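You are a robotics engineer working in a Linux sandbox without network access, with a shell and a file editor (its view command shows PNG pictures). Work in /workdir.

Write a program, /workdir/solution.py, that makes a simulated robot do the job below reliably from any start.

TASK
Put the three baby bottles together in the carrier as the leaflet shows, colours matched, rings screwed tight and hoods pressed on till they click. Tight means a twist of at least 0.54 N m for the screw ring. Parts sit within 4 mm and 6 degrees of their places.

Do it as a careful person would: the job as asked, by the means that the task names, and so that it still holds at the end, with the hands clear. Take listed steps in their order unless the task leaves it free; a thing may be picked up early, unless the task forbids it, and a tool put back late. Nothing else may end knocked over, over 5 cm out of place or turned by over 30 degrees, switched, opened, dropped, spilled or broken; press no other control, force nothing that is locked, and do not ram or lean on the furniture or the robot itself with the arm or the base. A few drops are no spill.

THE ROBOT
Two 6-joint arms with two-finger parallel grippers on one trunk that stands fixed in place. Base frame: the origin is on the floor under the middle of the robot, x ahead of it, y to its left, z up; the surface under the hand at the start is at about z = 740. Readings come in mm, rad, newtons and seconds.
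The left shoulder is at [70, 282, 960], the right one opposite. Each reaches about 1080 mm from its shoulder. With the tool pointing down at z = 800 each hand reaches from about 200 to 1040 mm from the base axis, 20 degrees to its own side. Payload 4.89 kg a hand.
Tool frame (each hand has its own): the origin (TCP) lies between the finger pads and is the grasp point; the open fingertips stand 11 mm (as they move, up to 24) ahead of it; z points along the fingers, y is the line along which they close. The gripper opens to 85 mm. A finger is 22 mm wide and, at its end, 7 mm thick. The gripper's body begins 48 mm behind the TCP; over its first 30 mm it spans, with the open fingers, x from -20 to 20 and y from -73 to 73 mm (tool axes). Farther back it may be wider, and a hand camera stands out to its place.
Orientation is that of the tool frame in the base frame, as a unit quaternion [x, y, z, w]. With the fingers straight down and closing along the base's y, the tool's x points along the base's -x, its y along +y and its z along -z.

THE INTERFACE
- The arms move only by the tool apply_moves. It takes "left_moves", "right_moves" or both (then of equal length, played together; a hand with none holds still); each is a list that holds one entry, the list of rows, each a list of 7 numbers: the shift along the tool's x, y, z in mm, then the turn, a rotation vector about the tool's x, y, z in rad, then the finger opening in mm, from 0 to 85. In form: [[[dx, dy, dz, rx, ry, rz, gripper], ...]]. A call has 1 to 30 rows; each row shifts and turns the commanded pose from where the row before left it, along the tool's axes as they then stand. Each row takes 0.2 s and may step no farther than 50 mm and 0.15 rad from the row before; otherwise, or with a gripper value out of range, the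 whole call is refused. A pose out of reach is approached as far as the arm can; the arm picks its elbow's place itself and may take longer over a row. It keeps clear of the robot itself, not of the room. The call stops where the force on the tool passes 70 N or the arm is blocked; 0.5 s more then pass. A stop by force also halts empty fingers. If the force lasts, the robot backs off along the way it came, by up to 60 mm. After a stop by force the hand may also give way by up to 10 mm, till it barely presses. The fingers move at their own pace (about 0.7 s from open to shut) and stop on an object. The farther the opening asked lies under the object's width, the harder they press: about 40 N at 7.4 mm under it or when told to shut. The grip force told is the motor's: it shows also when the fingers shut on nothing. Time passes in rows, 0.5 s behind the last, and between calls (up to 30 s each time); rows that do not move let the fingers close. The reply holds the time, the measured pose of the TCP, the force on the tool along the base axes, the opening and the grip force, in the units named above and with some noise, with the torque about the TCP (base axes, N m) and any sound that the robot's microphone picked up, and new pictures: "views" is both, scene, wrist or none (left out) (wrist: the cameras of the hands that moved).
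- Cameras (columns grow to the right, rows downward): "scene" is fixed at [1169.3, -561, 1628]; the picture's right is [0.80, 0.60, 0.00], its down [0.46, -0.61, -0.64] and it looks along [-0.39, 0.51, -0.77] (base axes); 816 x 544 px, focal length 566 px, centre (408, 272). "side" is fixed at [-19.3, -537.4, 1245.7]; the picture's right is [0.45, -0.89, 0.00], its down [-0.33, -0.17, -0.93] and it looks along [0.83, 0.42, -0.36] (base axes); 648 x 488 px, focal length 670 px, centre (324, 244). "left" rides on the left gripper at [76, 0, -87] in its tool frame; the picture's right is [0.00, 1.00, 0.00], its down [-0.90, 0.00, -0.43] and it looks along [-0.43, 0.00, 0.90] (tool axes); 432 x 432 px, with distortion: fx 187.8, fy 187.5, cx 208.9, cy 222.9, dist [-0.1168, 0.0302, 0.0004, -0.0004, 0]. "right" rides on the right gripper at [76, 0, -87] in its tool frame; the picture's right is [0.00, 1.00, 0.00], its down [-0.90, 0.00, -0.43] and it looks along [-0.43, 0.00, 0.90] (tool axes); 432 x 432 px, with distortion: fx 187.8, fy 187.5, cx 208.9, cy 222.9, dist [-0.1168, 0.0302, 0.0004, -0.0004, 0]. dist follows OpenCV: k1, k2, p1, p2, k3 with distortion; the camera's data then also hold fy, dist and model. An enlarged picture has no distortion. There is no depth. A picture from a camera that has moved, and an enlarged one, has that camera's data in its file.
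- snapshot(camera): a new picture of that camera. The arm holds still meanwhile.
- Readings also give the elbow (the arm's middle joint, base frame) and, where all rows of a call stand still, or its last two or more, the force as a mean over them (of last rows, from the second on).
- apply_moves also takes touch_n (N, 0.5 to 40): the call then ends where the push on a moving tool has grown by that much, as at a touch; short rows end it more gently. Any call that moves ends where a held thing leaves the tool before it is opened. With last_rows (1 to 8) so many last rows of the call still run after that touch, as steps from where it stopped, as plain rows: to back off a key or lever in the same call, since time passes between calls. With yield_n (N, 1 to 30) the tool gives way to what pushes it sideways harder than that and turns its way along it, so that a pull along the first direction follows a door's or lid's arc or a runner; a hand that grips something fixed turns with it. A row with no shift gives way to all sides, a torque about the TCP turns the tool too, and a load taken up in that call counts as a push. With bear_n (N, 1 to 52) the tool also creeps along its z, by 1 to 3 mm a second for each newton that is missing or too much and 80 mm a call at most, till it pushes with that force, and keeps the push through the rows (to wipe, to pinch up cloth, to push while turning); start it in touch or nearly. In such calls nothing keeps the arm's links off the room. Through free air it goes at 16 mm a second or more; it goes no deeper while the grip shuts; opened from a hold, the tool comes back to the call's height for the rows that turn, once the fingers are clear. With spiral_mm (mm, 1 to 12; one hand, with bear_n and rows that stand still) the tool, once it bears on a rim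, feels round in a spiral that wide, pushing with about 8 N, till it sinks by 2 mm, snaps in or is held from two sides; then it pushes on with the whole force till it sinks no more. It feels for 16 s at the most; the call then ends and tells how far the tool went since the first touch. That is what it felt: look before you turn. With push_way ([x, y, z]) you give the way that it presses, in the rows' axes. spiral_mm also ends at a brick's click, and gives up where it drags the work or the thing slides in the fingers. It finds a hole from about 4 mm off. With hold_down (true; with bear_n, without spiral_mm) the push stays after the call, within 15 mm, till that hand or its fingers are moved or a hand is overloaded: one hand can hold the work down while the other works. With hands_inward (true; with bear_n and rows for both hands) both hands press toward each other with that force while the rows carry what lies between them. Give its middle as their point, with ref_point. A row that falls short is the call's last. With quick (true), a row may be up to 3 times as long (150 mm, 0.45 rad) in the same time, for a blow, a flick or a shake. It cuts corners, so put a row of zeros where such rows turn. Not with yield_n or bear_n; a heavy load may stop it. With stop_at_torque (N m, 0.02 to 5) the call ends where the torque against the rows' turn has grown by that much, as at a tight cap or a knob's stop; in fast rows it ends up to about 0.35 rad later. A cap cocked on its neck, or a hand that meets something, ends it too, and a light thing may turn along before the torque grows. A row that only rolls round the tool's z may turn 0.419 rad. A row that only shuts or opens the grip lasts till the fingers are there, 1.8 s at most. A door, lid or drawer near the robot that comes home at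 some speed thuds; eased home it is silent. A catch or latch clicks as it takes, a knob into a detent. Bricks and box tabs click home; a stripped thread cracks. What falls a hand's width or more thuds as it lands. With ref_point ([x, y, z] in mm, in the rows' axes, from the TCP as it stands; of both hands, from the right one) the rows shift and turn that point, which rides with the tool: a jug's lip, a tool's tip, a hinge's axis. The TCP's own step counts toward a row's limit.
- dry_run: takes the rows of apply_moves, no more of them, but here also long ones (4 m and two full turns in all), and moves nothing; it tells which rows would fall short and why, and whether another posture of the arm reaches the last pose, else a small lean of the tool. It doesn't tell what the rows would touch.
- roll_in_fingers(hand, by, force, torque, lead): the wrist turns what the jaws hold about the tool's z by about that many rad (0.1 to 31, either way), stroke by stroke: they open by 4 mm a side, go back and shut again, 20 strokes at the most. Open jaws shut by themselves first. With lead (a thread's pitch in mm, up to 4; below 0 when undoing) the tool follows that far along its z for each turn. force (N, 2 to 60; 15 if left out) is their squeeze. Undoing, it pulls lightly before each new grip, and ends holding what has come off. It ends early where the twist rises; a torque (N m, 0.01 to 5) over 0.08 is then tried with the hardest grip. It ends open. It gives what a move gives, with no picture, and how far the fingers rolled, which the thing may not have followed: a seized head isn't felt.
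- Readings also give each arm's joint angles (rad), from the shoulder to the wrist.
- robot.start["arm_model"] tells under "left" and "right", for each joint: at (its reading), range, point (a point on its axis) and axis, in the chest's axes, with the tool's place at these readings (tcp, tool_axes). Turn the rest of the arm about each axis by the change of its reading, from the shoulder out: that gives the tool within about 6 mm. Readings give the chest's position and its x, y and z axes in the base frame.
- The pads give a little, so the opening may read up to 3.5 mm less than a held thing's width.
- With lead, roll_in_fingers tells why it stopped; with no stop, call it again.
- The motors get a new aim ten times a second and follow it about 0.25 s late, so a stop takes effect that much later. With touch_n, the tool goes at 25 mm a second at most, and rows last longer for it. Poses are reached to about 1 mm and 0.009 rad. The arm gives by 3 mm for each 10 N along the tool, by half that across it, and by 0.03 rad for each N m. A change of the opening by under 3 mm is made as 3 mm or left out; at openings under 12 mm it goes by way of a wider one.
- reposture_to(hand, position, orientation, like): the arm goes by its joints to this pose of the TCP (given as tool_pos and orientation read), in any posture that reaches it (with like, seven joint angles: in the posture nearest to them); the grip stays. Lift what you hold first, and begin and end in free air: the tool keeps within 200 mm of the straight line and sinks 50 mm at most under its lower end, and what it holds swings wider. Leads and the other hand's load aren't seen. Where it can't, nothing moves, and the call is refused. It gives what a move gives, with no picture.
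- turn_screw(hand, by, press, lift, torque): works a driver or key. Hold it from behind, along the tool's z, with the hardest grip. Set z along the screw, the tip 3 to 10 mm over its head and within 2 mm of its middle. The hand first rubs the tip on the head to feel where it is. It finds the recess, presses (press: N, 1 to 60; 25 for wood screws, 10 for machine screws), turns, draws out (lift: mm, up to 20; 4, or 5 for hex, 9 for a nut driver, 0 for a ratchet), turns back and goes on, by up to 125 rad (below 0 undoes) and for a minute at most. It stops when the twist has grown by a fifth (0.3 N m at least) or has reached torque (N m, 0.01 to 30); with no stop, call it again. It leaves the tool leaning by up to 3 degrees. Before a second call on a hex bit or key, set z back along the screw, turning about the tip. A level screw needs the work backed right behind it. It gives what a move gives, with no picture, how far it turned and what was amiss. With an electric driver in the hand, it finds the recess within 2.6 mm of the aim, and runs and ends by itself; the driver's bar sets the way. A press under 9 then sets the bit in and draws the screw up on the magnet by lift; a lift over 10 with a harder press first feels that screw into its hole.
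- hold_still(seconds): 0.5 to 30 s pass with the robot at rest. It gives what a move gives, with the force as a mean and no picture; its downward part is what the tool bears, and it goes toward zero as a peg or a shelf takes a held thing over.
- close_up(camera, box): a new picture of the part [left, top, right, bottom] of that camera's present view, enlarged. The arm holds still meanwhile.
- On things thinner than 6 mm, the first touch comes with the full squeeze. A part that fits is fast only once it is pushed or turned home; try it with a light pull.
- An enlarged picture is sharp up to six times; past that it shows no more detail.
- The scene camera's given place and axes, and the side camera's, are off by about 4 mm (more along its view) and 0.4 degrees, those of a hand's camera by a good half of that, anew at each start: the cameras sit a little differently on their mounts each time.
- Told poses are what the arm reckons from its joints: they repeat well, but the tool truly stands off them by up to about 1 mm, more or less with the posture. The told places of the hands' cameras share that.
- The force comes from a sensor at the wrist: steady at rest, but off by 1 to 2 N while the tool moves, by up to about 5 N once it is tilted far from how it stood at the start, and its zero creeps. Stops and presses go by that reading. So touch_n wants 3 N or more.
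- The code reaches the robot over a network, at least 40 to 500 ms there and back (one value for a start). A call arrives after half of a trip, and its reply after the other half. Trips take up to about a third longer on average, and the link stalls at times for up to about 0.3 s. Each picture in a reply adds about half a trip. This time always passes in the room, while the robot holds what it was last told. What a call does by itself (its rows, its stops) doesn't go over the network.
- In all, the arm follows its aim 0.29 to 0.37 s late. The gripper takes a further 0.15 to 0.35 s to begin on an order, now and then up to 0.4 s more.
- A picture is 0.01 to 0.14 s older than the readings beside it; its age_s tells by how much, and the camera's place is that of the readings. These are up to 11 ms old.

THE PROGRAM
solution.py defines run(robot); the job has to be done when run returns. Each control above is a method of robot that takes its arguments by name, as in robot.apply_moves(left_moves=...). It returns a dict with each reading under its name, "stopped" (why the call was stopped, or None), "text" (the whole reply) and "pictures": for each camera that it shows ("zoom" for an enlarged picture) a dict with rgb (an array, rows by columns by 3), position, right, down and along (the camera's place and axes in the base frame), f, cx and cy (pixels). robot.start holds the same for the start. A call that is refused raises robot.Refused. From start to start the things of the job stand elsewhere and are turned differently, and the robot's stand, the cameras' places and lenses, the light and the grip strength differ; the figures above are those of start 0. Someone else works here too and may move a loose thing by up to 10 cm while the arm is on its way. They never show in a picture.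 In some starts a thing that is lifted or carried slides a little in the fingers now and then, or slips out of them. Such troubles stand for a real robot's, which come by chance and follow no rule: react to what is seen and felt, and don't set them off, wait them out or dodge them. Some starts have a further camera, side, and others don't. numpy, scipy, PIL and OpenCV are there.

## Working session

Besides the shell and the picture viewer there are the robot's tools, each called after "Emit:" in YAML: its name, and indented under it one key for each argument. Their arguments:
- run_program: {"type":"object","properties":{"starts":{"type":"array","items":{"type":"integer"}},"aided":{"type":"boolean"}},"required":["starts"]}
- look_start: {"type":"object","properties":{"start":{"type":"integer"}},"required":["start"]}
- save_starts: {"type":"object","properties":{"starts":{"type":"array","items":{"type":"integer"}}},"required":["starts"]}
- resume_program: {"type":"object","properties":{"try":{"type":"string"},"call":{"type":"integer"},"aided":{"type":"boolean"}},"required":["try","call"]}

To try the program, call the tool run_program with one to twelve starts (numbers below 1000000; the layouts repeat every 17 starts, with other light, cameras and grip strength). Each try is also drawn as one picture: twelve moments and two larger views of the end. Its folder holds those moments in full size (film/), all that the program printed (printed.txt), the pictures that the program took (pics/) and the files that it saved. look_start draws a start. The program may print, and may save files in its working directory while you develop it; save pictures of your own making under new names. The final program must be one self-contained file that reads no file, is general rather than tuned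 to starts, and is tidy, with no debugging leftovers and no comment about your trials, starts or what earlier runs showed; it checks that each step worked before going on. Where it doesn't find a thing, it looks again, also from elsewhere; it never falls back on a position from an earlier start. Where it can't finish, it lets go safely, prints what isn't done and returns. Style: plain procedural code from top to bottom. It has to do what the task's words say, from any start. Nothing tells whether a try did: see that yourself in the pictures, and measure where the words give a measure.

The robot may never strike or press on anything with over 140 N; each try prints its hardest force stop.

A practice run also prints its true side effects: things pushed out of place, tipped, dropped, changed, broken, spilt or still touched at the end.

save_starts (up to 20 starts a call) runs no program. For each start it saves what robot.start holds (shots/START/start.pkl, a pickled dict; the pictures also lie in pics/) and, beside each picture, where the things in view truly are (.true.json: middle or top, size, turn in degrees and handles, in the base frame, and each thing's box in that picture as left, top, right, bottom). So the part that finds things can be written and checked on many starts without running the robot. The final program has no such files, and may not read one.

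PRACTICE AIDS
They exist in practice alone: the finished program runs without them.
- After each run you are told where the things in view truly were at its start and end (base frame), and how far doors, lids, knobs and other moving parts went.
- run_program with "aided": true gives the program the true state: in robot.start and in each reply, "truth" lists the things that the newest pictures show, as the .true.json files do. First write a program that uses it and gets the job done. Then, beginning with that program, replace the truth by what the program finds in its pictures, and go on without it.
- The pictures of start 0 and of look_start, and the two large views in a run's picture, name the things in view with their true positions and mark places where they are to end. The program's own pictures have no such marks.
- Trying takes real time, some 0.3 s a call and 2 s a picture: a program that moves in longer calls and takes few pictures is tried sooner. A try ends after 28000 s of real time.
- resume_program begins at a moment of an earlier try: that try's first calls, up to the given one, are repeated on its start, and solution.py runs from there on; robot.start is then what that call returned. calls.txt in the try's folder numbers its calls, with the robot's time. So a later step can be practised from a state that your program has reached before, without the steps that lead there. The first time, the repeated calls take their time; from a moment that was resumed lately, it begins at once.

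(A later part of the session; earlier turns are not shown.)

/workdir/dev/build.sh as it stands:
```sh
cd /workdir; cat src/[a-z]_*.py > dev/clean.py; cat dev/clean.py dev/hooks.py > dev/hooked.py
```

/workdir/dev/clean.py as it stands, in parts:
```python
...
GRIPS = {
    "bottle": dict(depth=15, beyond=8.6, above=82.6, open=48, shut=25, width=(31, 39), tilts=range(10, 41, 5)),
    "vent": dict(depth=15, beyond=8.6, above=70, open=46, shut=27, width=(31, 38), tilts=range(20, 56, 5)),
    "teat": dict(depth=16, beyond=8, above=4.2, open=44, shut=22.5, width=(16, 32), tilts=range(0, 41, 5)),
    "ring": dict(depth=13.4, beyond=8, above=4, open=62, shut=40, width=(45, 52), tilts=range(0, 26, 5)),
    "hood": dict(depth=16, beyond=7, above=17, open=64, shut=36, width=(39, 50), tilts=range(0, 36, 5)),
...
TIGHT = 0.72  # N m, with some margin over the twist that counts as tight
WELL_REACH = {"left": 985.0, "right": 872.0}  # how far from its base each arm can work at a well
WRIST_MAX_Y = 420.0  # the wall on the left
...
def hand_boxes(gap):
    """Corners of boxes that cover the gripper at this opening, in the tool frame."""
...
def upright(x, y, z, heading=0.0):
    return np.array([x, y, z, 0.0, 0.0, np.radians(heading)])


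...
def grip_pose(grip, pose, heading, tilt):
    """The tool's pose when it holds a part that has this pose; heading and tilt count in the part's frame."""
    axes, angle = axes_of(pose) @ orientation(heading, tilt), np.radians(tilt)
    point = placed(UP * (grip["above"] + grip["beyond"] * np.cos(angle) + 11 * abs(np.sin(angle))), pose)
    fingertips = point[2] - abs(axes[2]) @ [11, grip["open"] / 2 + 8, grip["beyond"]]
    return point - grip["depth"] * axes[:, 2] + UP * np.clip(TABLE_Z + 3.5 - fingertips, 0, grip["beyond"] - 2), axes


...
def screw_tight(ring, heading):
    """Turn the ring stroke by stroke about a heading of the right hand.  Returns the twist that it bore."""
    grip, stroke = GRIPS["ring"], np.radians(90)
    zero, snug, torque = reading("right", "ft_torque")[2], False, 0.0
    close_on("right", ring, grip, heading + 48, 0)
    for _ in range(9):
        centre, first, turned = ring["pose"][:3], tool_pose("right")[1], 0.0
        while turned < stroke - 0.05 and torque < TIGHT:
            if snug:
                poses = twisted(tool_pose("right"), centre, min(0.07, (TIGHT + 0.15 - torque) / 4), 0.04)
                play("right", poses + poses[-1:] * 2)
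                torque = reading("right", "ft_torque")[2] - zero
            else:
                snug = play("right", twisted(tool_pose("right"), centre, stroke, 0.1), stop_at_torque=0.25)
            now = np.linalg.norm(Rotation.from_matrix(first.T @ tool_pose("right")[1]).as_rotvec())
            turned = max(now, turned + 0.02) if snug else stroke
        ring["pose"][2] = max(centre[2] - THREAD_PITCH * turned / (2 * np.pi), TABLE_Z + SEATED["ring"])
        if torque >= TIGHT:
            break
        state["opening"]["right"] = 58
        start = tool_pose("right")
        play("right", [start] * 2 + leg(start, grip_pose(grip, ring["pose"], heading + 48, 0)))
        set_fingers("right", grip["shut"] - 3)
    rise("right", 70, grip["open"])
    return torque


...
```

```bash
cd /workdir && awk '/^def (hand_boxes|hand_points|box_corners)\(/{p=1;print;next} /^def /{p=0} p' dev/clean.py; cat > dev/twohands.py <<'EOF'
import numpy as np
from scipy.spatial import cKDTree
M={}; exec(open('/workdir/dev/clean.py').read(),M); globals().update(M)
def dense(gap):
    out=[]
    for k,b in enumerate(hand_boxes(gap)):
        o=b[0]; u=np.linspace(0,1,16); W=np.array(np.meshgrid(u,u,u,indexing='ij')).reshape(3,-1).T
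        w=np.stack([np.prod(np.where(np.array(c)>0,W,1-W),axis=1) for c in product((0,1),repeat=3)],1)
        out.append(np.c_[w@b,np.full(len(W),k)])
    return np.vstack(out)
pl,al=grip_pose(GRIPS['body'],upright(0,0,746),0,58); Lh=dense(51); T=cKDTree(Lh[:,:3]@al.T+pl)
for z in (840.3,834.5):
    for gap in (62,58,49):
        R=dense(gap); row=[]
        for h in (-48,-42,-36,0,30,36,42,48):
            p,a=grip_pose(GRIPS['ring'],upright(0,0,z),h,0); d,i=T.query(R[:,:3]@a.T+p); j=d.argmin(); row.append(f"{h}:{d[j]:.1f}({int(R[j,3])},{int(Lh[i[j],3])})")
        print(z,gap,*row)
EOF
python3 dev/twohands.py; sed -n '/^\[37[3-9] /p;/^\[38[0-9] /p;/^\[39[0-9] /p' runs/054_start3005/log.txt | grep -v fit_patch | cut -c1-170
```

```text
def hand_boxes(gap):
    """Corners of boxes that cover the gripper at this opening, in the tool frame."""
    tip, pad = np.interp(gap, [20, 35, 49, 70, 85], [24, 23.6, 21.4, 16.2, 11]), gap / 2
    finger = [((-11, 11), (pad, pad + 8), (tip - 14, tip)),
              ((-11, 11), (pad, pad + 13), (tip - 44, tip - 14)),
              ((-18, 18), (pad - 4, pad + 28), (tip - 66, tip - 44)),
              ((-20, 20), (0, 70), (-85, -48))]
    boxes = finger + [(x, (-y[1], -y[0]), z) for x, y, z in finger]
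    boxes += [((-38, 38), (-38, 38), (-240, -85)), ((-53, -30), (-16, 16), (-121, -83)),
              ((65, 98), (-13, 13), (-114, -82))]
    return np.array([[(x, y, z) for x in xs for y in ys for z in zs] for xs, ys, zs in boxes], float)


def hand_points(gap):
    """Points all through the hand, in the tool frame."""
    points = []
    for box in hand_boxes(gap):
        spans = [np.linspace(a, b, int((b - a) / (14 if b - a < 75 else 26)) + 2)
                 for a, b in zip(box.min(axis=0), box.max(axis=0))]
        points.append(np.stack(np.meshgrid(*spans), -1).reshape(-1, 3))
    return np.vstack(points)


840.3 62 -48:1.1(4,7) -42:3.2(4,7) -36:5.3(4,6) 0:16.3(0,2) 30:6.8(0,2) 36:5.3(0,2) 42:3.2(0,3) 48:1.1(0,3)
840.3 58 -48:2.9(4,7) -42:4.1(4,6) -36:5.0(4,6) 0:15.4(0,2) 30:6.5(0,2) 36:5.0(0,2) 42:4.1(0,2) 48:2.9(0,3)
840.3 49 -48:3.2(6,9) -42:5.4(4,6) -36:4.8(4,6) 0:13.6(0,2) 30:5.8(0,2) 36:4.8(0,2) 42:5.4(0,2) 48:3.2(2,9)
834.5 62 -48:0.5(4,6) -42:0.2(4,6) -36:0.8(4,6) 0:11.4(0,2) 30:2.0(0,2) 36:0.8(0,2) 42:0.2(0,2) 48:0.5(0,2)
834.5 58 -48:0.7(4,6) -42:0.3(4,6) -36:0.3(4,6) 0:10.5(0,2) 30:1.8(0,2) 36:0.3(0,2) 42:0.3(0,2) 48:0.7(0,2)
834.5 49 -48:1.4(4,6) -42:1.3(4,6) -36:0.9(4,6) 0:8.8(0,2) 30:1.2(0,2) 36:0.9(0,2) 42:1.3(0,2) 48:1.4(0,2)
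[373 649]     fit close_on pink-ring sup 1.00 [819.5   4.7 840.2] d [ 2.2 -0.5 -0.  -0.2  0.3 -0.2] err [-0.4  0.8 -0.3] tilt 0
[374 652]    r 13 {'touch_n': 5.0} [820.5   4.7 864.7] F [-0.4  0.4 -0.2] Tz -0.03 gap 62.4 0.0 
[375 652]     fit close_on pink-ring sup 0.92 [819.4   4.6 840.2] d [-0.1 -0.1 -0.  -0.3  0.2  1.8] err [-0.5 -0.3 -0.3] tilt 0
[376 654]    r 2  [820.4   4.9 864.9] F [-0.1  0.5  0.1] Tz -0.03 gap 47.6 36.7 
[377 658]    r 16 {'stop_at_torque': 0.25} [820.4   3.8 863.8] F [ 0.  -0.2  2.3] Tz 0.03 gap 47.6 36.5 
[378 663]    r 20  [820.    4.5 864.5] F [ 0.   0.7 -0.1] Tz -0.03 gap 58.9 0.1 
[379 665]    r 2  [820.    4.4 864.6] F [0.5 0.  0. ] Tz -0.03 gap 47.6 37.5 
[380 668]    r 16 {'stop_at_torque': 0.25} [818.9   4.8 863.6] F [ 3.9 -0.9  3.2] Tz 0.03 gap 47.6 37.6 
[381 674]    r 20  [818.3   5.1 863.2] F [ 0.9 -0.6 -0.4] Tz -0.02 gap 58.4 0.2 
[382 676]    r 2  [818.8   4.3 863.7] F [ 1.8 -2.6  0.9] Tz -0.02 gap 47.6 38.0 
[383 680]    r 16 {'stop_at_torque': 0.25} [819.    5.9 862.6] F [ 1.1 -2.6  4.1] Tz 0.02 gap 47.6 37.6 
[384 686]    r 20  [819.4   5.  861.5] F [-0.5  0.5 -0.1] Tz -0.02 gap 58.4 0.0 
[385 687]    r 2  [819.7   4.7 861.9] F [ 0.8 -1.4  0.8] Tz -0.03 gap 47.6 36.7 
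[386 691]    r 16 {'stop_at_torque': 0.25} [820.    4.7 860.8] F [-0.4 -0.7  2.4] Tz 0.02 gap 47.6 37.8 
[387 696]    r 20  [819.2   5.4 860.9] F [ 0.2  0.2 -0.7] Tz -0.03 gap 58.4 0.1 
[388 698]    r 2  [819.5   4.9 861.3] F [ 0.8 -1.2  2. ] Tz -0.02 gap 47.6 33.9 
[389 702]    r 16 {'stop_at_torque': 0.25} [819.7   4.8 860.2] F [ 1.  -1.3  3.6] Tz 0.02 gap 47.6 34.4 
[390 707]    r 20  [819.9   5.2 859.4] F [ 0.3  0.2 -0.7] Tz -0.03 gap 58.4 0.0 
[391 708]    r 2  [820.    5.  859.7] F [ 0.3 -1.3  0.2] Tz -0.02 gap 47.6 37.8 
[392 710]    r 16 {'stop_at_torque': 0.25} [819.9   4.7 859.6] F [-0.6  0.3  0.1] Tz -0.43 gap 47.6 37.2 stopped in row 5 (right hand): the torque grew by the amount aske
[393 711]    r 4  [820.    4.7 859.5] F [0.3 0.4 0.2] Tz 0.37 gap 47.6 37.6 
[394 713]    r 4  [820.2   4.3 859.5] F [ 0.3 -0.3 -0.4] Tz 0.51 gap 47.6 38.0 
[395 714]    r 4  [820.2   4.3 859.5] F [ 0.1 -0.5 -0.2] Tz 0.61 gap 47.6 37.8 
[396 716]    r 4  [820.2   4.3 859.4] F [-0.3 -0.7  0.4] Tz 0.74 gap 47.6 37.6 
[397 718]    r 6  [820.1   4.6 929.9] F [ 0.4 -0.2 -0.4] Tz -0.04 gap 62.4 0.0 
[398 719]    l 2  [811.1   7.8 804.7] F [ 1.7 -0.9  2.4] Tz 0.11 gap 68.4 0.0 
[399 723]    r 17  [ 670.4 -400.4  999.1] F [ 0.8 -0.1 -0.5] Tz -0.04 gap 62.4 0.0 
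```

```bash
cd /workdir && python3 - <<'EOF'
import sys; sys.path.insert(0,'/workdir/dev'); from ed import *
s = open(E).read(); print(s.count('heading + 48'))
s = s.replace('heading + 48', 'heading + SWING'); open(E, 'w').write(s)
sub(E, 'grip, stroke = GRIPS["ring"], np.radians(90)', 'grip, stroke = GRIPS["ring"], np.radians(2 * SWING)')
sub(E, '''    for _ in range(9):
        centre, first''', '''    for _ in range(10):
        centre, first''')
sub(A, '''WELL_REACH = {''', '''SWING = 42.0  # how far the right hand can turn a ring each way and stay clear of the left hand under it
WELL_REACH = {''')
EOF
sh dev/build.sh; cp dev/clean.py solution.py; rm -rf dev/src_v7; cp -r src dev/src_v7; diff <(cat dev/src_v6/[a-z]_*.py) solution.py | grep '^>' ; awk 'length > 120' solution.py | wc -l; python3 -m py_compile solution.py && echo compiled; python3 -m pyflakes solution.py 2>&1 | head; grep -nE "truth|open\(|pickle|import " solution.py
```

```text
3
> # The soft teat is held lightly, so that it stays round enough to pass over the top of the vent.
>     "teat": dict(depth=16, beyond=8, above=4.2, open=44, shut=22.5, width=(16, 32), tilts=range(0, 41, 5)),
> SLACK = {"bottle": 3, "vent": 9, "teat": 3, "ring": 9, "hood": 7}  # how far over its seat a part may come to bear
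> SWING = 42.0  # how far the right hand can turn a ring each way and stay clear of the left hand under it
> def is_gripping(hand):
>     return reading(hand, "grasp_force") > 0.7
> 
> 
>         state["opening"][hand] = min(max(opening, is_gripping(hand) * reading(hand, "finger_gap") + 8), 85)
>     if stopped and state["held"][hand] and not is_gripping(hand):
>             or not grip["width"][0] < set_fingers(hand, grip["shut"]) < grip["width"][1] or not is_gripping(hand):
>     if not is_gripping(hand):
> def refit_vent(hand, colour):
>     """Measure a bottle's vent, which has some play in the neck."""
>     vent = built_in("vent", colour)[0]
>     pose, support = look_at(hand, vent, vent["pose"], (3, 3, 0, 0, 0, 0))
>     if support > 0.6:
>         vent["pose"] = pose
> 
> 
>         if not feel_down(hand, *setting_pose(hand, aim, heading, 15)):
>         if not is_gripping(hand):
>         if held_pose(hand)[2] < seat[2] + SLACK[state["held"][hand]["kind"]]:
>     if kind == "teat":
>         refit_vent(hand, colour)
>     grip, stroke = GRIPS["ring"], np.radians(2 * SWING)
>     close_on("right", ring, grip, heading + SWING, 0)
>     for _ in range(10):
>         play("right", [start] * 2 + leg(start, grip_pose(grip, ring["pose"], heading + SWING, 0)))
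>         position, axes = grip_pose(GRIPS["ring"], ring["pose"], heading + SWING, 0)
>     if is_gripping(hand):
0
compiled
python3.13: No module named pyflakes
7:from functools import partial
8:from itertools import product
10:import cv2
11:import numpy as np
12:from scipy.optimize import least_squares
13:from scipy.spatial.transform import Rotation
```

Emit:
run_program:
  starts: [7001,7002,7003,7004,7005,7006,7007,7008,7009,7010,7011,7012]

```text
start 7001: the program ran to its end; ended at 990 s after 453 calls; force stops 0; side effects: none; picture: runs/057_start7001/film.png
truly, at the start (base frame, mm): bottle carrier middle [819.0, -39.0, 757.0], turned -93.0 degrees; vented bottle middle [836.0, 216.0, 790.0], turned -78.0 degrees; vent tube middle [941.0, 225.0, 795.0], turned -82.0 degrees; latex teat middle [752.0, 281.0, 759.0], turned -122.0 degrees; vented bottle middle [806.0, 141.0, 790.0], turned -94.0 degrees; vent tube middle [949.0, 161.0, 795.0], turned -82.0 degrees; latex teat middle [698.0, 208.0, 759.0], turned -69.0 degrees; vented bottle middle [838.0, 335.0, 790.0], turned -63.0 degrees; vent tube middle [958.0, 97.0, 795.0], turned -82.0 degrees; latex teat middle [709.0, 125.0, 759.0], turned -60.0 degrees; screw ring middle [725.0, -460.0, 750.0], turned -112.0 degrees; bottle hood middle [780.0, -279.0, 763.0], turned -124.0 degrees; screw ring middle [685.0, -162.0, 750.0], turned -77.0 degrees; bottle hood middle [866.0, -440.0, 763.0], turned -73.0 degrees; screw ring middle [663.0, -331.0, 750.0], turned -86.0 degrees; bottle hood middle [923.0, -186.0, 763.0], turned -103.0 degrees
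truly, at the end (base frame, mm): bottle carrier middle [799.0, -57.0, 757.0], turned -93.0 degrees; vented bottle middle [804.0, 34.0, 796.0], turned -108.0 degrees; vent tube middle [793.0, -146.0, 815.0], turned -122.0 degrees; latex teat middle [799.0, -55.0, 868.0], turned -165.0 degrees; vented bottle middle [799.0, -56.0, 796.0], turned -129.0 degrees; vent tube middle [799.0, -55.0, 815.0], turned -118.0 degrees; latex teat middle [793.0, -146.0, 868.0], turned -108.0 degrees; vented bottle middle [794.0, -146.0, 796.0], turned 155.0 degrees; vent tube middle [804.0, 34.0, 815.0], turned -99.0 degrees; latex teat middle [804.0, 34.0, 868.0], turned -76.0 degrees; screw ring middle [804.0, 34.0, 845.0], turned 94.0 degrees; bottle hood middle [804.0, 34.0, 872.0], turned -98.0 degrees; screw ring middle [799.0, -56.0, 845.0], turned 102.0 degrees; bottle hood middle [799.0, -56.0, 872.0], turned -46.0 degrees; screw ring middle [794.0, -146.0, 845.0], turned 105.0 degrees; bottle hood middle [794.0, -146.0, 872.0], turned -102.0 degrees
Trying again: the blue bottle slipped out of the fingers.
All three bottles are put together.

start 7002: the program ran to its end; ended at 989 s after 457 calls; force stops 0; side effects: none; picture: runs/057_start7002/film.png
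truly, at the start (base frame, mm): bottle carrier middle [879.0, -59.0, 757.0], turned -115.0 degrees; vented bottle middle [806.0, 214.0, 790.0], turned -101.0 degrees; vent tube middle [930.0, 313.0, 795.0], turned -86.0 degrees; latex teat middle [675.0, 313.0, 759.0], turned -119.0 degrees; vented bottle middle [840.0, 140.0, 790.0], turned -92.0 degrees; vent tube middle [935.0, 249.0, 795.0], turned -86.0 degrees; latex teat middle [666.0, 224.0, 759.0], turned -108.0 degrees; vented bottle middle [809.0, 330.0, 790.0], turned -101.0 degrees; vent tube middle [940.0, 184.0, 795.0], turned -86.0 degrees; latex teat middle [748.0, 45.0, 759.0], turned -92.0 degrees; screw ring middle [766.0, -461.0, 750.0], turned -79.0 degrees; bottle hood middle [952.0, -335.0, 763.0], turned -93.0 degrees; screw ring middle [731.0, -264.0, 750.0], turned -114.0 degrees; bottle hood middle [879.0, -476.0, 763.0], turned -66.0 degrees; screw ring middle [804.0, -368.0, 750.0], turned -105.0 degrees; bottle hood middle [968.0, -261.0, 763.0], turned -86.0 degrees
truly, at the end (base frame, mm): bottle carrier middle [799.0, -99.0, 757.0], turned -111.0 degrees; vented bottle middle [830.0, -15.0, 796.0], turned -147.0 degrees; vent tube middle [769.0, -186.0, 815.0], turned -128.0 degrees; latex teat middle [798.0, -98.0, 868.0], turned -159.0 degrees; vented bottle middle [798.0, -98.0, 796.0], turned -121.0 degrees; vent tube middle [797.0, -98.0, 815.0], turned -118.0 degrees; latex teat middle [768.0, -185.0, 868.0], turned -149.0 degrees; vented bottle middle [768.0, -185.0, 796.0], turned -155.0 degrees; vent tube middle [830.0, -14.0, 815.0], turned -127.0 degrees; latex teat middle [830.0, -15.0, 868.0], turned -124.0 degrees; screw ring middle [830.0, -15.0, 845.0], turned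 115.0 degrees; bottle hood middle [830.0, -15.0, 872.0], turned -94.0 degrees; screw ring middle [798.0, -98.0, 845.0], turned 37.0 degrees; bottle hood middle [798.0, -98.0, 872.0], turned -37.0 degrees; screw ring middle [768.0, -185.0, 845.0], turned 84.0 degrees; bottle hood middle [768.0, -185.0, 872.0], turned -83.0 degrees
Trying again: the blue ring did not go down onto its seat.
All three bottles are put together.

start 7003: the program ran to its end; ended at 894 s after 428 calls; force stops 0; side effects: none; picture: runs/057_start7003/film.png
truly, at the start (base frame, mm): bottle carrier middle [822.0, -56.0, 757.0], turned -102.0 degrees; vented bottle middle [837.0, 221.0, 790.0], turned -68.0 degrees; vent tube middle [967.0, 263.0, 795.0], turned -87.0 degrees; latex teat middle [690.0, 315.0, 759.0], turned -100.0 degrees; vented bottle middle [841.0, 140.0, 790.0], turned -102.0 degrees; vent tube middle [970.0, 198.0, 795.0], turned -87.0 degrees; latex teat middle [754.0, 268.0, 759.0], turned -93.0 degrees; vented bottle middle [821.0, 351.0, 790.0], turned -92.0 degrees; vent tube middle [973.0, 134.0, 795.0], turned -87.0 degrees; latex teat middle [766.0, 183.0, 759.0], turned -91.0 degrees; screw ring middle [713.0, -466.0, 750.0], turned -123.0 degrees; bottle hood middle [877.0, -360.0, 763.0], turned -99.0 degrees; screw ring middle [700.0, -253.0, 750.0], turned -104.0 degrees; bottle hood middle [811.0, -465.0, 763.0], turned -111.0 degrees; screw ring middle [803.0, -265.0, 750.0], turned -66.0 degrees; bottle hood middle [944.0, -272.0, 763.0], turned -65.0 degrees
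truly, at the end (base frame, mm): bottle carrier middle [801.0, -65.0, 757.0], turned -90.0 degrees; vented bottle middle [801.0, 24.0, 796.0], turned -123.0 degrees; vent tube middle [801.0, -156.0, 815.0], turned -120.0 degrees; latex teat middle [801.0, -156.0, 868.0], turned -143.0 degrees; vented bottle middle [800.0, -64.0, 796.0], turned -135.0 degrees; vent tube middle [800.0, -64.0, 815.0], turned -121.0 degrees; latex teat middle [800.0, -64.0, 868.0], turned -135.0 degrees; vented bottle middle [801.0, -157.0, 796.0], turned -144.0 degrees; vent tube middle [801.0, 24.0, 815.0], turned -106.0 degrees; latex teat middle [801.0, 24.0, 868.0], turned -113.0 degrees; screw ring middle [801.0, 24.0, 845.0], turned 93.0 degrees; bottle hood middle [801.0, 24.0, 872.0], turned -67.0 degrees; screw ring middle [800.0, -64.0, 845.0], turned 85.0 degrees; bottle hood middle [800.0, -64.0, 872.0], turned -82.0 degrees; screw ring middle [801.0, -157.0, 845.0], turned 117.0 degrees; bottle hood middle [801.0, -157.0, 872.0], turned -62.0 degrees
Trying again: the fingers did not get hold of the pink bottle.
All three bottles are put together.

start 7004: the program ran to its end; ended at 832 s after 434 calls; force stops 0; side effects: none; picture: runs/057_start7004/film.png
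truly, at the start (base frame, mm): bottle carrier middle [850.0, -61.0, 757.0], turned -110.0 degrees; vented bottle middle [796.0, 217.0, 790.0], turned -83.0 degrees; vent tube middle [971.0, 286.0, 795.0], turned -62.0 degrees; latex teat middle [748.0, 320.0, 759.0], turned -62.0 degrees; vented bottle middle [839.0, 140.0, 790.0], turned -94.0 degrees; vent tube middle [1001.0, 229.0, 795.0], turned -62.0 degrees; latex teat middle [711.0, 238.0, 759.0], turned -105.0 degrees; vented bottle middle [875.0, 277.0, 790.0], turned -95.0 degrees; vent tube middle [1031.0, 171.0, 795.0], turned -62.0 degrees; latex teat middle [669.0, 98.0, 759.0], turned -78.0 degrees; screw ring middle [783.0, -469.0, 750.0], turned -55.0 degrees; bottle hood middle [801.0, -290.0, 763.0], turned -79.0 degrees; screw ring middle [721.0, -264.0, 750.0], turned -82.0 degrees; bottle hood middle [903.0, -376.0, 763.0], turned -84.0 degrees; screw ring middle [747.0, -376.0, 750.0], turned -87.0 degrees; bottle hood middle [883.0, -272.0, 763.0], turned -64.0 degrees
truly, at the end (base frame, mm): bottle carrier middle [756.0, -56.0, 757.0], turned -111.0 degrees; vented bottle middle [787.0, 28.0, 796.0], turned -113.0 degrees; vent tube middle [723.0, -138.0, 815.0], turned -110.0 degrees; latex teat middle [787.0, 29.0, 868.0], turned -101.0 degrees; vented bottle middle [755.0, -56.0, 796.0], turned -172.0 degrees; vent tube middle [755.0, -56.0, 815.0], turned -98.0 degrees; latex teat middle [723.0, -138.0, 868.0], turned -154.0 degrees; vented bottle middle [724.0, -139.0, 796.0], turned -147.0 degrees; vent tube middle [787.0, 29.0, 815.0], turned -89.0 degrees; latex teat middle [755.0, -56.0, 868.0], turned -101.0 degrees; screw ring middle [787.0, 28.0, 845.0], turned 152.0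 degrees; bottle hood middle [787.0, 28.0, 872.0], turned -56.0 degrees; screw ring middle [755.0, -56.0, 845.0], turned 109.0 degrees; bottle hood middle [755.0, -56.0, 872.0], turned -59.0 degrees; screw ring middle [724.0, -139.0, 845.0], turned 102.0 degrees; bottle hood middle [724.0, -139.0, 872.0], turned -52.0 degrees
Trying again: the yellow bottle slipped out of the fingers.
All three bottles are put together.

start 7005: the program ran to its end; ended at 842 s after 422 calls; force stops 0; side effects: none; picture: runs/057_start7005/film.png
truly, at the start (base frame, mm): bottle carrier middle [830.0, -72.0, 757.0], turned -105.0 degrees; vented bottle middle [820.0, 219.0, 790.0], turned -90.0 degrees; vent tube middle [970.0, 302.0, 795.0], turned -63.0 degrees; latex teat middle [702.0, 281.0, 759.0], turned -97.0 degrees; vented bottle middle [842.0, 133.0, 790.0], turned -101.0 degrees; vent tube middle [1000.0, 244.0, 795.0], turned -63.0 degrees; latex teat middle [740.0, 203.0, 759.0], turned -82.0 degrees; vented bottle middle [833.0, 327.0, 790.0], turned -96.0 degrees; vent tube middle [1029.0, 186.0, 795.0], turned -63.0 degrees; latex teat middle [671.0, 23.0, 759.0], turned -122.0 degrees; screw ring middle [723.0, -453.0, 750.0], turned -112.0 degrees; bottle hood middle [838.0, -370.0, 763.0], turned -95.0 degrees; screw ring middle [714.0, -266.0, 750.0], turned -102.0 degrees; bottle hood middle [841.0, -485.0, 763.0], turned -81.0 degrees; screw ring middle [743.0, -355.0, 750.0], turned -104.0 degrees; bottle hood middle [906.0, -263.0, 763.0], turned -110.0 degrees
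truly, at the end (base frame, mm): bottle carrier middle [820.0, -82.0, 757.0], turned -89.0 degrees; vented bottle middle [819.0, 9.0, 796.0], turned -119.0 degrees; vent tube middle [821.0, -81.0, 815.0], turned -104.0 degrees; latex teat middle [822.0, -173.0, 868.0], turned -137.0 degrees; vented bottle middle [821.0, -82.0, 796.0], turned -135.0 degrees; vent tube middle [822.0, -173.0, 815.0], turned -95.0 degrees; latex teat middle [821.0, -82.0, 868.0], turned -119.0 degrees; vented bottle middle [822.0, -173.0, 796.0], turned -141.0 degrees; vent tube middle [819.0, 9.0, 815.0], turned -89.0 degrees; latex teat middle [819.0, 9.0, 868.0], turned -107.0 degrees; screw ring middle [819.0, 9.0, 845.0], turned 99.0 degrees; bottle hood middle [819.0, 9.0, 872.0], turned -59.0 degrees; screw ring middle [821.0, -82.0, 845.0], turned 85.0 degrees; bottle hood middle [821.0, -82.0, 872.0], turned -53.0 degrees; screw ring middle [822.0, -173.0, 845.0], turned 89.0 degrees; bottle hood middle [822.0, -173.0, 872.0], turned -108.0 degrees
Trying again: the fingers did not get hold of the latex teat.
Trying again: the pink hood has moved.
All three bottles are put together.

start 7006: the program ran to its end; ended at 899 s after 446 calls; force stops 0; side effects: none; picture: runs/057_start7006/film.png
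truly, at the start (base frame, mm): bottle carrier middle [904.0, -76.0, 757.0], turned -102.0 degrees; vented bottle middle [825.0, 212.0, 790.0], turned -77.0 degrees; vent tube middle [956.0, 299.0, 795.0], turned -82.0 degrees; latex teat middle [663.0, 290.0, 759.0], turned -102.0 degrees; vented bottle middle [757.0, 38.0, 790.0], turned -74.0 degrees; vent tube middle [964.0, 235.0, 795.0], turned -82.0 degrees; latex teat middle [671.0, 166.0, 759.0], turned -73.0 degrees; vented bottle middle [807.0, 316.0, 790.0], turned -71.0 degrees; vent tube middle [973.0, 170.0, 795.0], turned -82.0 degrees; latex teat middle [788.0, 119.0, 759.0], turned -92.0 degrees; screw ring middle [769.0, -459.0, 750.0], turned -114.0 degrees; bottle hood middle [957.0, -390.0, 763.0], turned -98.0 degrees; screw ring middle [701.0, -238.0, 750.0], turned -69.0 degrees; bottle hood middle [876.0, -366.0, 763.0], turned -67.0 degrees; screw ring middle [777.0, -343.0, 750.0], turned -87.0 degrees; bottle hood middle [786.0, -152.0, 763.0], turned -117.0 degrees
truly, at the end (base frame, mm): bottle carrier middle [824.0, -127.0, 757.0], turned -102.0 degrees; vented bottle middle [842.0, -40.0, 796.0], turned -114.0 degrees; vent tube middle [807.0, -216.0, 815.0], turned -120.0 degrees; latex teat middle [825.0, -128.0, 868.0], turned -151.0 degrees; vented bottle middle [824.0, -128.0, 796.0], turned -104.0 degrees; vent tube middle [825.0, -128.0, 815.0], turned -123.0 degrees; latex teat middle [807.0, -216.0, 868.0], turned -106.0 degrees; vented bottle middle [806.0, -216.0, 796.0], turned -116.0 degrees; vent tube middle [842.0, -39.0, 815.0], turned -115.0 degrees; latex teat middle [842.0, -40.0, 868.0], turned -116.0 degrees; screw ring middle [842.0, -40.0, 845.0],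 turned 87.0 degrees; bottle hood middle [842.0, -40.0, 872.0], turned -80.0 degrees; screw ring middle [824.0, -128.0, 845.0], turned 75.0 degrees; bottle hood middle [824.0, -128.0, 872.0], turned -50.0 degrees; screw ring middle [806.0, -216.0, 845.0], turned 105.0 degrees; bottle hood middle [806.0, -216.0, 872.0], turned -123.0 degrees
Trying again: there is no room for the carrier within reach.
Trying again: the pink hood slipped out of the fingers.
All three bottles are put together.

start 7007: the program ran to its end; ended at 768 s after 414 calls; force stops 0; side effects: none; picture: runs/057_start7007/film.png
truly, at the start (base frame, mm): bottle carrier middle [848.0, -85.0, 757.0], turned -102.0 degrees; vented bottle middle [844.0, 231.0, 790.0], turned -72.0 degrees; vent tube middle [967.0, 280.0, 795.0], turned -95.0 degrees; latex teat middle [697.0, 288.0, 759.0], turned -82.0 degrees; vented bottle middle [801.0, 124.0, 790.0], turned -118.0 degrees; vent tube middle [962.0, 215.0, 795.0], turned -95.0 degrees; latex teat middle [719.0, 208.0, 759.0], turned -81.0 degrees; vented bottle middle [851.0, 320.0, 790.0], turned -73.0 degrees; vent tube middle [957.0, 150.0, 795.0], turned -95.0 degrees; latex teat middle [709.0, 111.0, 759.0], turned -76.0 degrees; screw ring middle [694.0, -375.0, 750.0], turned -63.0 degrees; bottle hood middle [851.0, -355.0, 763.0], turned -105.0 degrees; screw ring middle [733.0, -227.0, 750.0], turned -88.0 degrees; bottle hood middle [888.0, -486.0, 763.0], turned -76.0 degrees; screw ring middle [756.0, -299.0, 750.0], turned -97.0 degrees; bottle hood middle [882.0, -275.0, 763.0], turned -98.0 degrees
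truly, at the end (base frame, mm): bottle carrier middle [828.0, -76.0, 757.0], turned -82.0 degrees; vented bottle middle [817.0, 15.0, 796.0], turned -103.0 degrees; vent tube middle [826.0, -77.0, 815.0], turned -114.0 degrees; latex teat middle [839.0, -167.0, 868.0], turned -125.0 degrees; vented bottle middle [827.0, -77.0, 796.0], turned -143.0 degrees; vent tube middle [816.0, 16.0, 815.0], turned -132.0 degrees; latex teat middle [826.0, -77.0, 868.0], turned -109.0 degrees; vented bottle middle [840.0, -166.0, 796.0], turned -121.0 degrees; vent tube middle [839.0, -167.0, 815.0], turned -144.0 degrees; latex teat middle [816.0, 16.0, 868.0], turned -100.0 degrees; screw ring middle [817.0, 15.0, 845.0], turned 137.0 degrees; bottle hood middle [817.0, 15.0, 872.0], turned -75.0 degrees; screw ring middle [827.0, -77.0, 845.0], turned 128.0 degrees; bottle hood middle [827.0, -77.0, 872.0], turned -47.0 degrees; screw ring middle [840.0, -166.0, 845.0], turned 85.0 degrees; bottle hood middle [840.0, -166.0, 872.0], turned -90.0 degrees
All three bottles are put together.

start 7008: the program ran to its end; ended at 805 s after 424 calls; force stops 0; side effects: none; picture: runs/057_start7008/film.png
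truly, at the start (base frame, mm): bottle carrier middle [848.0, -58.0, 757.0], turned -94.0 degrees; vented bottle middle [842.0, 220.0, 790.0], turned -70.0 degrees; vent tube middle [980.0, 191.0, 795.0], turned -57.0 degrees; latex teat middle [727.0, 334.0, 759.0], turned -108.0 degrees; vented bottle middle [750.0, 86.0, 790.0], turned -83.0 degrees; vent tube middle [1015.0, 136.0, 795.0], turned -57.0 degrees; latex teat middle [753.0, 216.0, 759.0], turned -98.0 degrees; vented bottle middle [823.0, 343.0, 790.0], turned -114.0 degrees; vent tube middle [1051.0, 82.0, 795.0], turned -57.0 degrees; latex teat middle [662.0, 161.0, 759.0], turned -106.0 degrees; screw ring middle [694.0, -338.0, 750.0], turned -110.0 degrees; bottle hood middle [910.0, -351.0, 763.0], turned -89.0 degrees; screw ring middle [682.0, -169.0, 750.0], turned -87.0 degrees; bottle hood middle [782.0, -456.0, 763.0], turned -85.0 degrees; screw ring middle [785.0, -337.0, 750.0], turned -54.0 degrees; bottle hood middle [891.0, -276.0, 763.0], turned -83.0 degrees
truly, at the end (base frame, mm): bottle carrier middle [799.0, -118.0, 757.0], turned -94.0 degrees; vented bottle middle [804.0, -29.0, 796.0], turned -108.0 degrees; vent tube middle [792.0, -208.0, 815.0], turned -98.0 degrees; latex teat middle [799.0, -119.0, 868.0], turned -150.0 degrees; vented bottle middle [800.0, -119.0, 796.0], turned -106.0 degrees; vent tube middle [799.0, -119.0, 815.0], turned -84.0 degrees; latex teat middle [803.0, -29.0, 868.0], turned -135.0 degrees; vented bottle middle [792.0, -209.0, 796.0], turned -168.0 degrees; vent tube middle [804.0, -29.0, 815.0], turned -83.0 degrees; latex teat middle [793.0, -209.0, 868.0], turned -144.0 degrees; screw ring middle [804.0, -29.0, 845.0], turned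 83.0 degrees; bottle hood middle [804.0, -29.0, 872.0], turned -57.0 degrees; screw ring middle [800.0, -119.0, 845.0], turned 99.0 degrees; bottle hood middle [800.0, -119.0, 872.0], turned -63.0 degrees; screw ring middle [792.0, -209.0, 845.0], turned 132.0 degrees; bottle hood middle [792.0, -209.0, 872.0], turned -73.0 degrees
All three bottles are put together.

start 7009: the program ran to its end; ended at 910 s after 472 calls; force stops 0; side effects: none; picture: runs/057_start7009/film.png
truly, at the start (base frame, mm): bottle carrier middle [831.0, -87.0, 757.0], turned -102.0 degrees; vented bottle middle [861.0, 237.0, 790.0], turned -85.0 degrees; vent tube middle [986.0, 237.0, 795.0], turned -79.0 degrees; latex teat middle [677.0, 316.0, 759.0], turned -77.0 degrees; vented bottle middle [808.0, 149.0, 790.0], turned -96.0 degrees; vent tube middle [998.0, 173.0, 795.0], turned -79.0 degrees; latex teat middle [689.0, 239.0, 759.0], turned -77.0 degrees; vented bottle middle [846.0, 325.0, 790.0], turned -83.0 degrees; vent tube middle [1011.0, 110.0, 795.0], turned -79.0 degrees; latex teat middle [720.0, 100.0, 759.0], turned -58.0 degrees; screw ring middle [809.0, -442.0, 750.0], turned -81.0 degrees; bottle hood middle [820.0, -360.0, 763.0], turned -104.0 degrees; screw ring middle [678.0, -259.0, 750.0], turned -100.0 degrees; bottle hood middle [902.0, -424.0, 763.0], turned -78.0 degrees; screw ring middle [806.0, -281.0, 750.0], turned -87.0 degrees; bottle hood middle [876.0, -287.0, 763.0], turned -87.0 degrees
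truly, at the end (base frame, mm): bottle carrier middle [811.0, -78.0, 757.0], turned -90.0 degrees; vented bottle middle [811.0, 13.0, 796.0], turned -108.0 degrees; vent tube middle [810.0, -169.0, 815.0], turned -121.0 degrees; latex teat middle [810.0, -79.0, 868.0], turned -111.0 degrees; vented bottle middle [810.0, -79.0, 796.0], turned -122.0 degrees; vent tube middle [809.0, -79.0, 815.0], turned -103.0 degrees; latex teat middle [810.0, -169.0, 868.0], turned -117.0 degrees; vented bottle middle [810.0, -169.0, 796.0], turned -126.0 degrees; vent tube middle [811.0, 12.0, 815.0], turned -90.0 degrees; latex teat middle [811.0, 12.0, 868.0], turned -70.0 degrees; screw ring middle [811.0, 13.0, 845.0], turned 88.0 degrees; bottle hood middle [811.0, 13.0, 872.0], turned 119.0 degrees; screw ring middle [810.0, -79.0, 845.0], turned 95.0 degrees; bottle hood middle [810.0, -79.0, 872.0], turned -57.0 degrees; screw ring middle [810.0, -169.0, 845.0], turned 135.0 degrees; bottle hood middle [810.0, -169.0, 872.0], turned -68.0 degrees
Trying again: the blue bottle did not go down onto its seat.
Trying again: the pink hood slipped out of the fingers.
All three bottles are put together.

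start 7010: the program ran to its end; ended at 794 s after 429 calls; force stops 0; side effects: none; picture: runs/057_start7010/film.png
truly, at the start (base frame, mm): bottle carrier middle [870.0, -87.0, 757.0], turned -96.0 degrees; vented bottle middle [819.0, 232.0, 790.0], turned -98.0 degrees; vent tube middle [945.0, 281.0, 795.0], turned -84.0 degrees; latex teat middle [706.0, 324.0, 759.0], turned -75.0 degrees; vented bottle middle [758.0, 50.0, 790.0], turned -105.0 degrees; vent tube middle [951.0, 216.0, 795.0], turned -84.0 degrees; latex teat middle [702.0, 224.0, 759.0], turned -93.0 degrees; vented bottle middle [791.0, 306.0, 790.0], turned -90.0 degrees; vent tube middle [958.0, 151.0, 795.0], turned -84.0 degrees; latex teat middle [827.0, 121.0, 759.0], turned -79.0 degrees; screw ring middle [720.0, -440.0, 750.0], turned -81.0 degrees; bottle hood middle [789.0, -317.0, 763.0], turned -78.0 degrees; screw ring middle [717.0, -197.0, 750.0], turned -72.0 degrees; bottle hood middle [811.0, -416.0, 763.0], turned -92.0 degrees; screw ring middle [692.0, -302.0, 750.0], turned -112.0 degrees; bottle hood middle [897.0, -270.0, 763.0], turned -97.0 degrees
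truly, at the end (base frame, mm): bottle carrier middle [820.0, -119.0, 757.0], turned -100.0 degrees; vented bottle middle [835.0, -29.0, 796.0], turned -111.0 degrees; vent tube middle [802.0, -209.0, 815.0], turned -124.0 degrees; latex teat middle [802.0, -209.0, 868.0], turned -120.0 degrees; vented bottle middle [820.0, -120.0, 796.0], turned -130.0 degrees; vent tube middle [820.0, -120.0, 815.0], turned -131.0 degrees; latex teat middle [820.0, -120.0, 868.0], turned -143.0 degrees; vented bottle middle [803.0, -209.0, 796.0], turned -137.0 degrees; vent tube middle [834.0, -28.0, 815.0], turned -109.0 degrees; latex teat middle [834.0, -29.0, 868.0], turned -105.0 degrees; screw ring middle [835.0, -29.0, 845.0], turned 126.0 degrees; bottle hood middle [835.0, -29.0, 872.0], turned -54.0 degrees; screw ring middle [820.0, -120.0, 845.0], turned 116.0 degrees; bottle hood middle [820.0, -120.0, 872.0], turned -67.0 degrees; screw ring middle [803.0, -209.0, 845.0], turned 73.0 degrees; bottle hood middle [803.0, -209.0, 872.0], turned -91.0 degrees
Trying again: the fingers did not get hold of the pink bottle.
All three bottles are put together.

start 7011: the program ran to its end; ended at 839 s after 434 calls; force stops 0; side effects: none; picture: runs/057_start7011/film.png
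truly, at the start (base frame, mm): bottle carrier middle [906.0, -57.0, 757.0], turned -64.0 degrees; vented bottle middle [839.0, 230.0, 790.0], turned -90.0 degrees; vent tube middle [995.0, 306.0, 795.0], turned -119.0 degrees; latex teat middle [715.0, 282.0, 759.0], turned -85.0 degrees; vented bottle middle [748.0, 47.0, 790.0], turned -61.0 degrees; vent tube middle [963.0, 249.0, 795.0], turned -119.0 degrees; latex teat middle [826.0, 126.0, 759.0], turned -127.0 degrees; vented bottle middle [804.0, 347.0, 790.0], turned -110.0 degrees; vent tube middle [932.0, 192.0, 795.0], turned -119.0 degrees; latex teat middle [668.0, 87.0, 759.0], turned -95.0 degrees; screw ring middle [722.0, -453.0, 750.0], turned -63.0 degrees; bottle hood middle [797.0, -324.0, 763.0], turned -61.0 degrees; screw ring middle [746.0, -145.0, 750.0], turned -106.0 degrees; bottle hood middle [979.0, -305.0, 763.0], turned -70.0 degrees; screw ring middle [667.0, -358.0, 750.0], turned -102.0 degrees; bottle hood middle [879.0, -290.0, 763.0], turned -96.0 degrees
truly, at the end (base frame, mm): bottle carrier middle [826.0, -68.0, 757.0], turned -68.0 degrees; vented bottle middle [793.0, 14.0, 796.0], turned -112.0 degrees; vent tube middle [793.0, 14.0, 815.0], turned -142.0 degrees; latex teat middle [859.0, -151.0, 868.0], turned -122.0 degrees; vented bottle middle [827.0, -69.0, 796.0], turned -79.0 degrees; vent tube middle [826.0, -70.0, 815.0], turned -158.0 degrees; latex teat middle [792.0, 14.0, 868.0], turned -142.0 degrees; vented bottle middle [859.0, -152.0, 796.0], turned -154.0 degrees; vent tube middle [859.0, -151.0, 815.0], turned -147.0 degrees; latex teat middle [826.0, -70.0, 868.0], turned -111.0 degrees; screw ring middle [793.0, 14.0, 845.0], turned 151.0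 degrees; bottle hood middle [793.0, 14.0, 872.0], turned -37.0 degrees; screw ring middle [827.0, -69.0, 845.0], turned 81.0 degrees; bottle hood middle [827.0, -69.0, 872.0], turned -59.0 degrees; screw ring middle [859.0, -152.0, 845.0], turned 91.0 degrees; bottle hood middle [859.0, -152.0, 872.0], turned -86.0 degrees
Trying again: something is in the carrier's way.
All three bottles are put together.

start 7012: the program ran to its end; ended at 786 s after 431 calls; force stops 0; side effects: none; picture: runs/057_start7012/film.png
truly, at the start (base frame, mm): bottle carrier middle [867.0, -40.0, 757.0], turned -92.0 degrees; vented bottle middle [858.0, 222.0, 790.0], turned -103.0 degrees; vent tube middle [956.0, 308.0, 795.0], turned -94.0 degrees; latex teat middle [692.0, 301.0, 759.0], turned -126.0 degrees; vented bottle middle [699.0, 59.0, 790.0], turned -87.0 degrees; vent tube middle [952.0, 243.0, 795.0], turned -94.0 degrees; latex teat middle [715.0, 212.0, 759.0], turned -56.0 degrees; vented bottle middle [788.0, 353.0, 790.0], turned -84.0 degrees; vent tube middle [948.0, 178.0, 795.0], turned -94.0 degrees; latex teat middle [776.0, 167.0, 759.0], turned -84.0 degrees; screw ring middle [676.0, -400.0, 750.0], turned -69.0 degrees; bottle hood middle [891.0, -363.0, 763.0], turned -101.0 degrees; screw ring middle [712.0, -251.0, 750.0], turned -103.0 degrees; bottle hood middle [798.0, -397.0, 763.0], turned -84.0 degrees; screw ring middle [783.0, -262.0, 750.0], turned -93.0 degrees; bottle hood middle [894.0, -239.0, 763.0], turned -93.0 degrees
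truly, at the end (base frame, mm): bottle carrier middle [797.0, -60.0, 757.0], turned -96.0 degrees; vented bottle middle [805.0, 29.0, 796.0], turned -128.0 degrees; vent tube middle [805.0, 29.0, 815.0], turned -121.0 degrees; latex teat middle [787.0, -148.0, 868.0], turned -171.0 degrees; vented bottle middle [798.0, -59.0, 796.0], turned -107.0 degrees; vent tube middle [797.0, -59.0, 815.0], turned -134.0 degrees; latex teat middle [798.0, -59.0, 868.0], turned -85.0 degrees; vented bottle middle [787.0, -149.0, 796.0], turned -127.0 degrees; vent tube middle [786.0, -148.0, 815.0], turned -135.0 degrees; latex teat middle [805.0, 30.0, 868.0], turned -103.0 degrees; screw ring middle [805.0, 29.0, 845.0], turned 136.0 degrees; bottle hood middle [805.0, 29.0, 872.0], turned -67.0 degrees; screw ring middle [798.0, -59.0, 845.0], turned 89.0 degrees; bottle hood middle [798.0, -59.0, 872.0], turned -60.0 degrees; screw ring middle [787.0, -149.0, 845.0], turned 70.0 degrees; bottle hood middle [787.0, -149.0, 872.0], turned -84.0 degrees
Trying again: the left hand was stopped on its way.
Trying again: the latex teat slipped out of the fingers.
All three bottles are put together.
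```

```bash
cd /workdir && cmp solution.py dev/clean.py && echo same && python3 -m py_compile solution.py && wc -l solution.py && ls runs | grep '^057' && ls runs/057_start7012 && grep -n -E "open\(|pickle|np\.load|imread|imwrite|truth" solution.py | head
```

```text
same
1669 solution.py
057_start7001
057_start7002
057_start7003
057_start7004
057_start7005
057_start7006
057_start7007
057_start7008
057_start7009
057_start7010
057_start7011
057_start7012
calls.txt
film
film.png
pics
printed.txt
solution.py
```

View /workdir/runs/057_start7012/film.png

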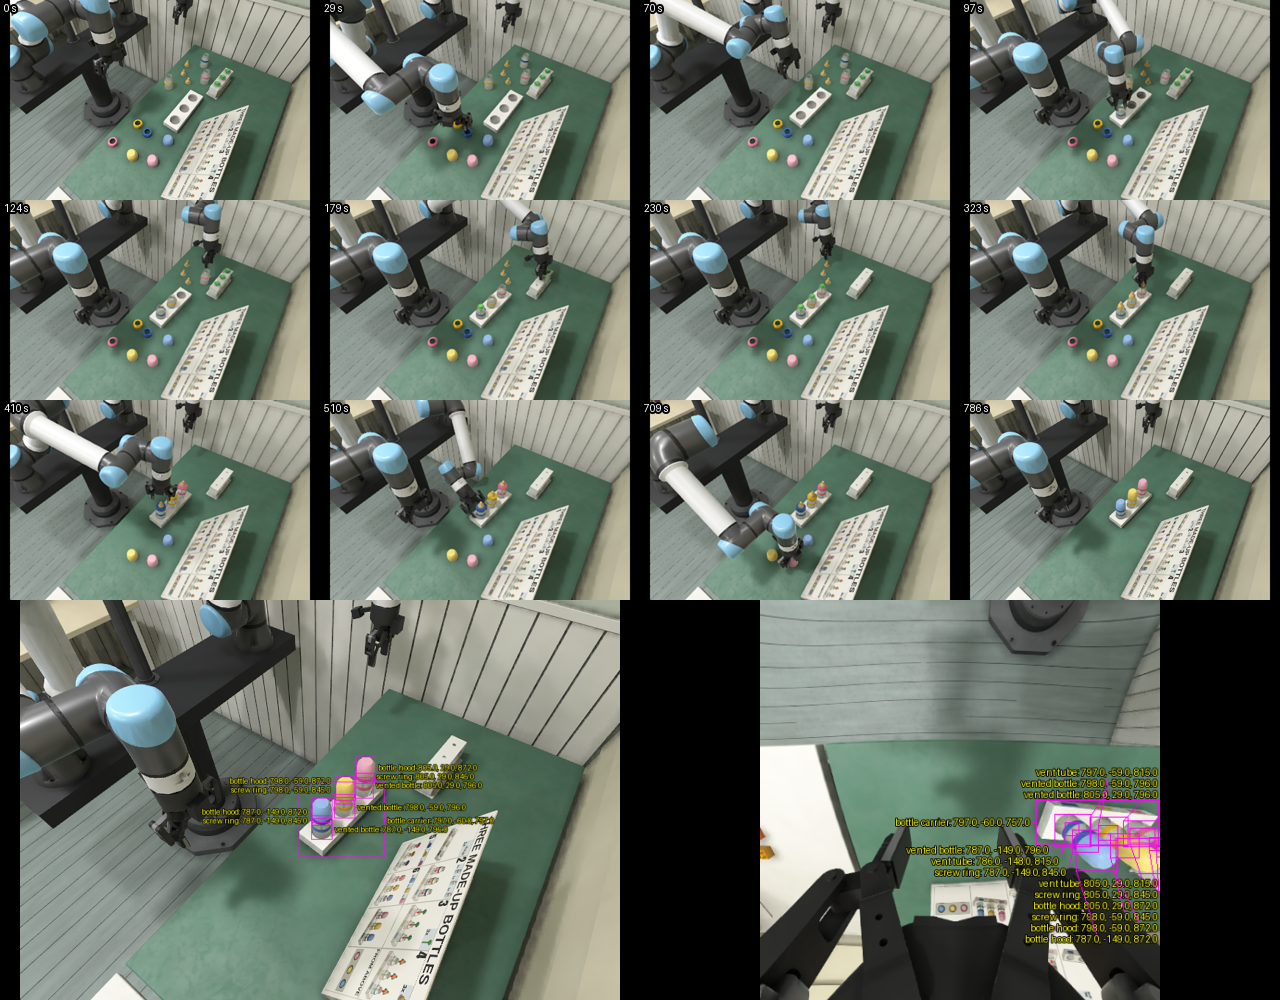

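```bash
cd /workdir && for d in runs/057_start70*; do cmp -s $d/solution.py solution.py && s=same || s=DIFF; echo "== $d $s"; cat $d/printed.txt | cut -c1-160 | head -30; done; ls runs/057_start7012/film
```

```text
== runs/057_start7001 same
Trying again: the blue bottle slipped out of the fingers.
All three bottles are put together.
== runs/057_start7002 same
Trying again: the blue ring did not go down onto its seat.
All three bottles are put together.
== runs/057_start7003 same
Trying again: the fingers did not get hold of the pink bottle.
All three bottles are put together.
== runs/057_start7004 same
Trying again: the yellow bottle slipped out of the fingers.
All three bottles are put together.
== runs/057_start7005 same
Trying again: the fingers did not get hold of the latex teat.
Trying again: the pink hood has moved.
All three bottles are put together.
== runs/057_start7006 same
Trying again: there is no room for the carrier within reach.
Trying again: the pink hood slipped out of the fingers.
All three bottles are put together.
== runs/057_start7007 same
All three bottles are put together.
== runs/057_start7008 same
All three bottles are put together.
== runs/057_start7009 same
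Trying again: the blue bottle did not go down onto its seat.
Trying again: the pink hood slipped out of the fingers.
All three bottles are put together.
== runs/057_start7010 same
Trying again: the fingers did not get hold of the pink bottle.
All three bottles are put together.
== runs/057_start7011 same
Trying again: something is in the carrier's way.
All three bottles are put together.
== runs/057_start7012 same
Trying again: the left hand was stopped on its way.
Trying again: the latex teat slipped out of the fingers.
All three bottles are put together.
00_0s.png
01_29s.png
02_70s.png
03_97s.png
04_124s.png
05_179s.png
06_230s.png
07_323s.png
08_410s.png
09_510s.png
10_709s.png
11_786s.png
```

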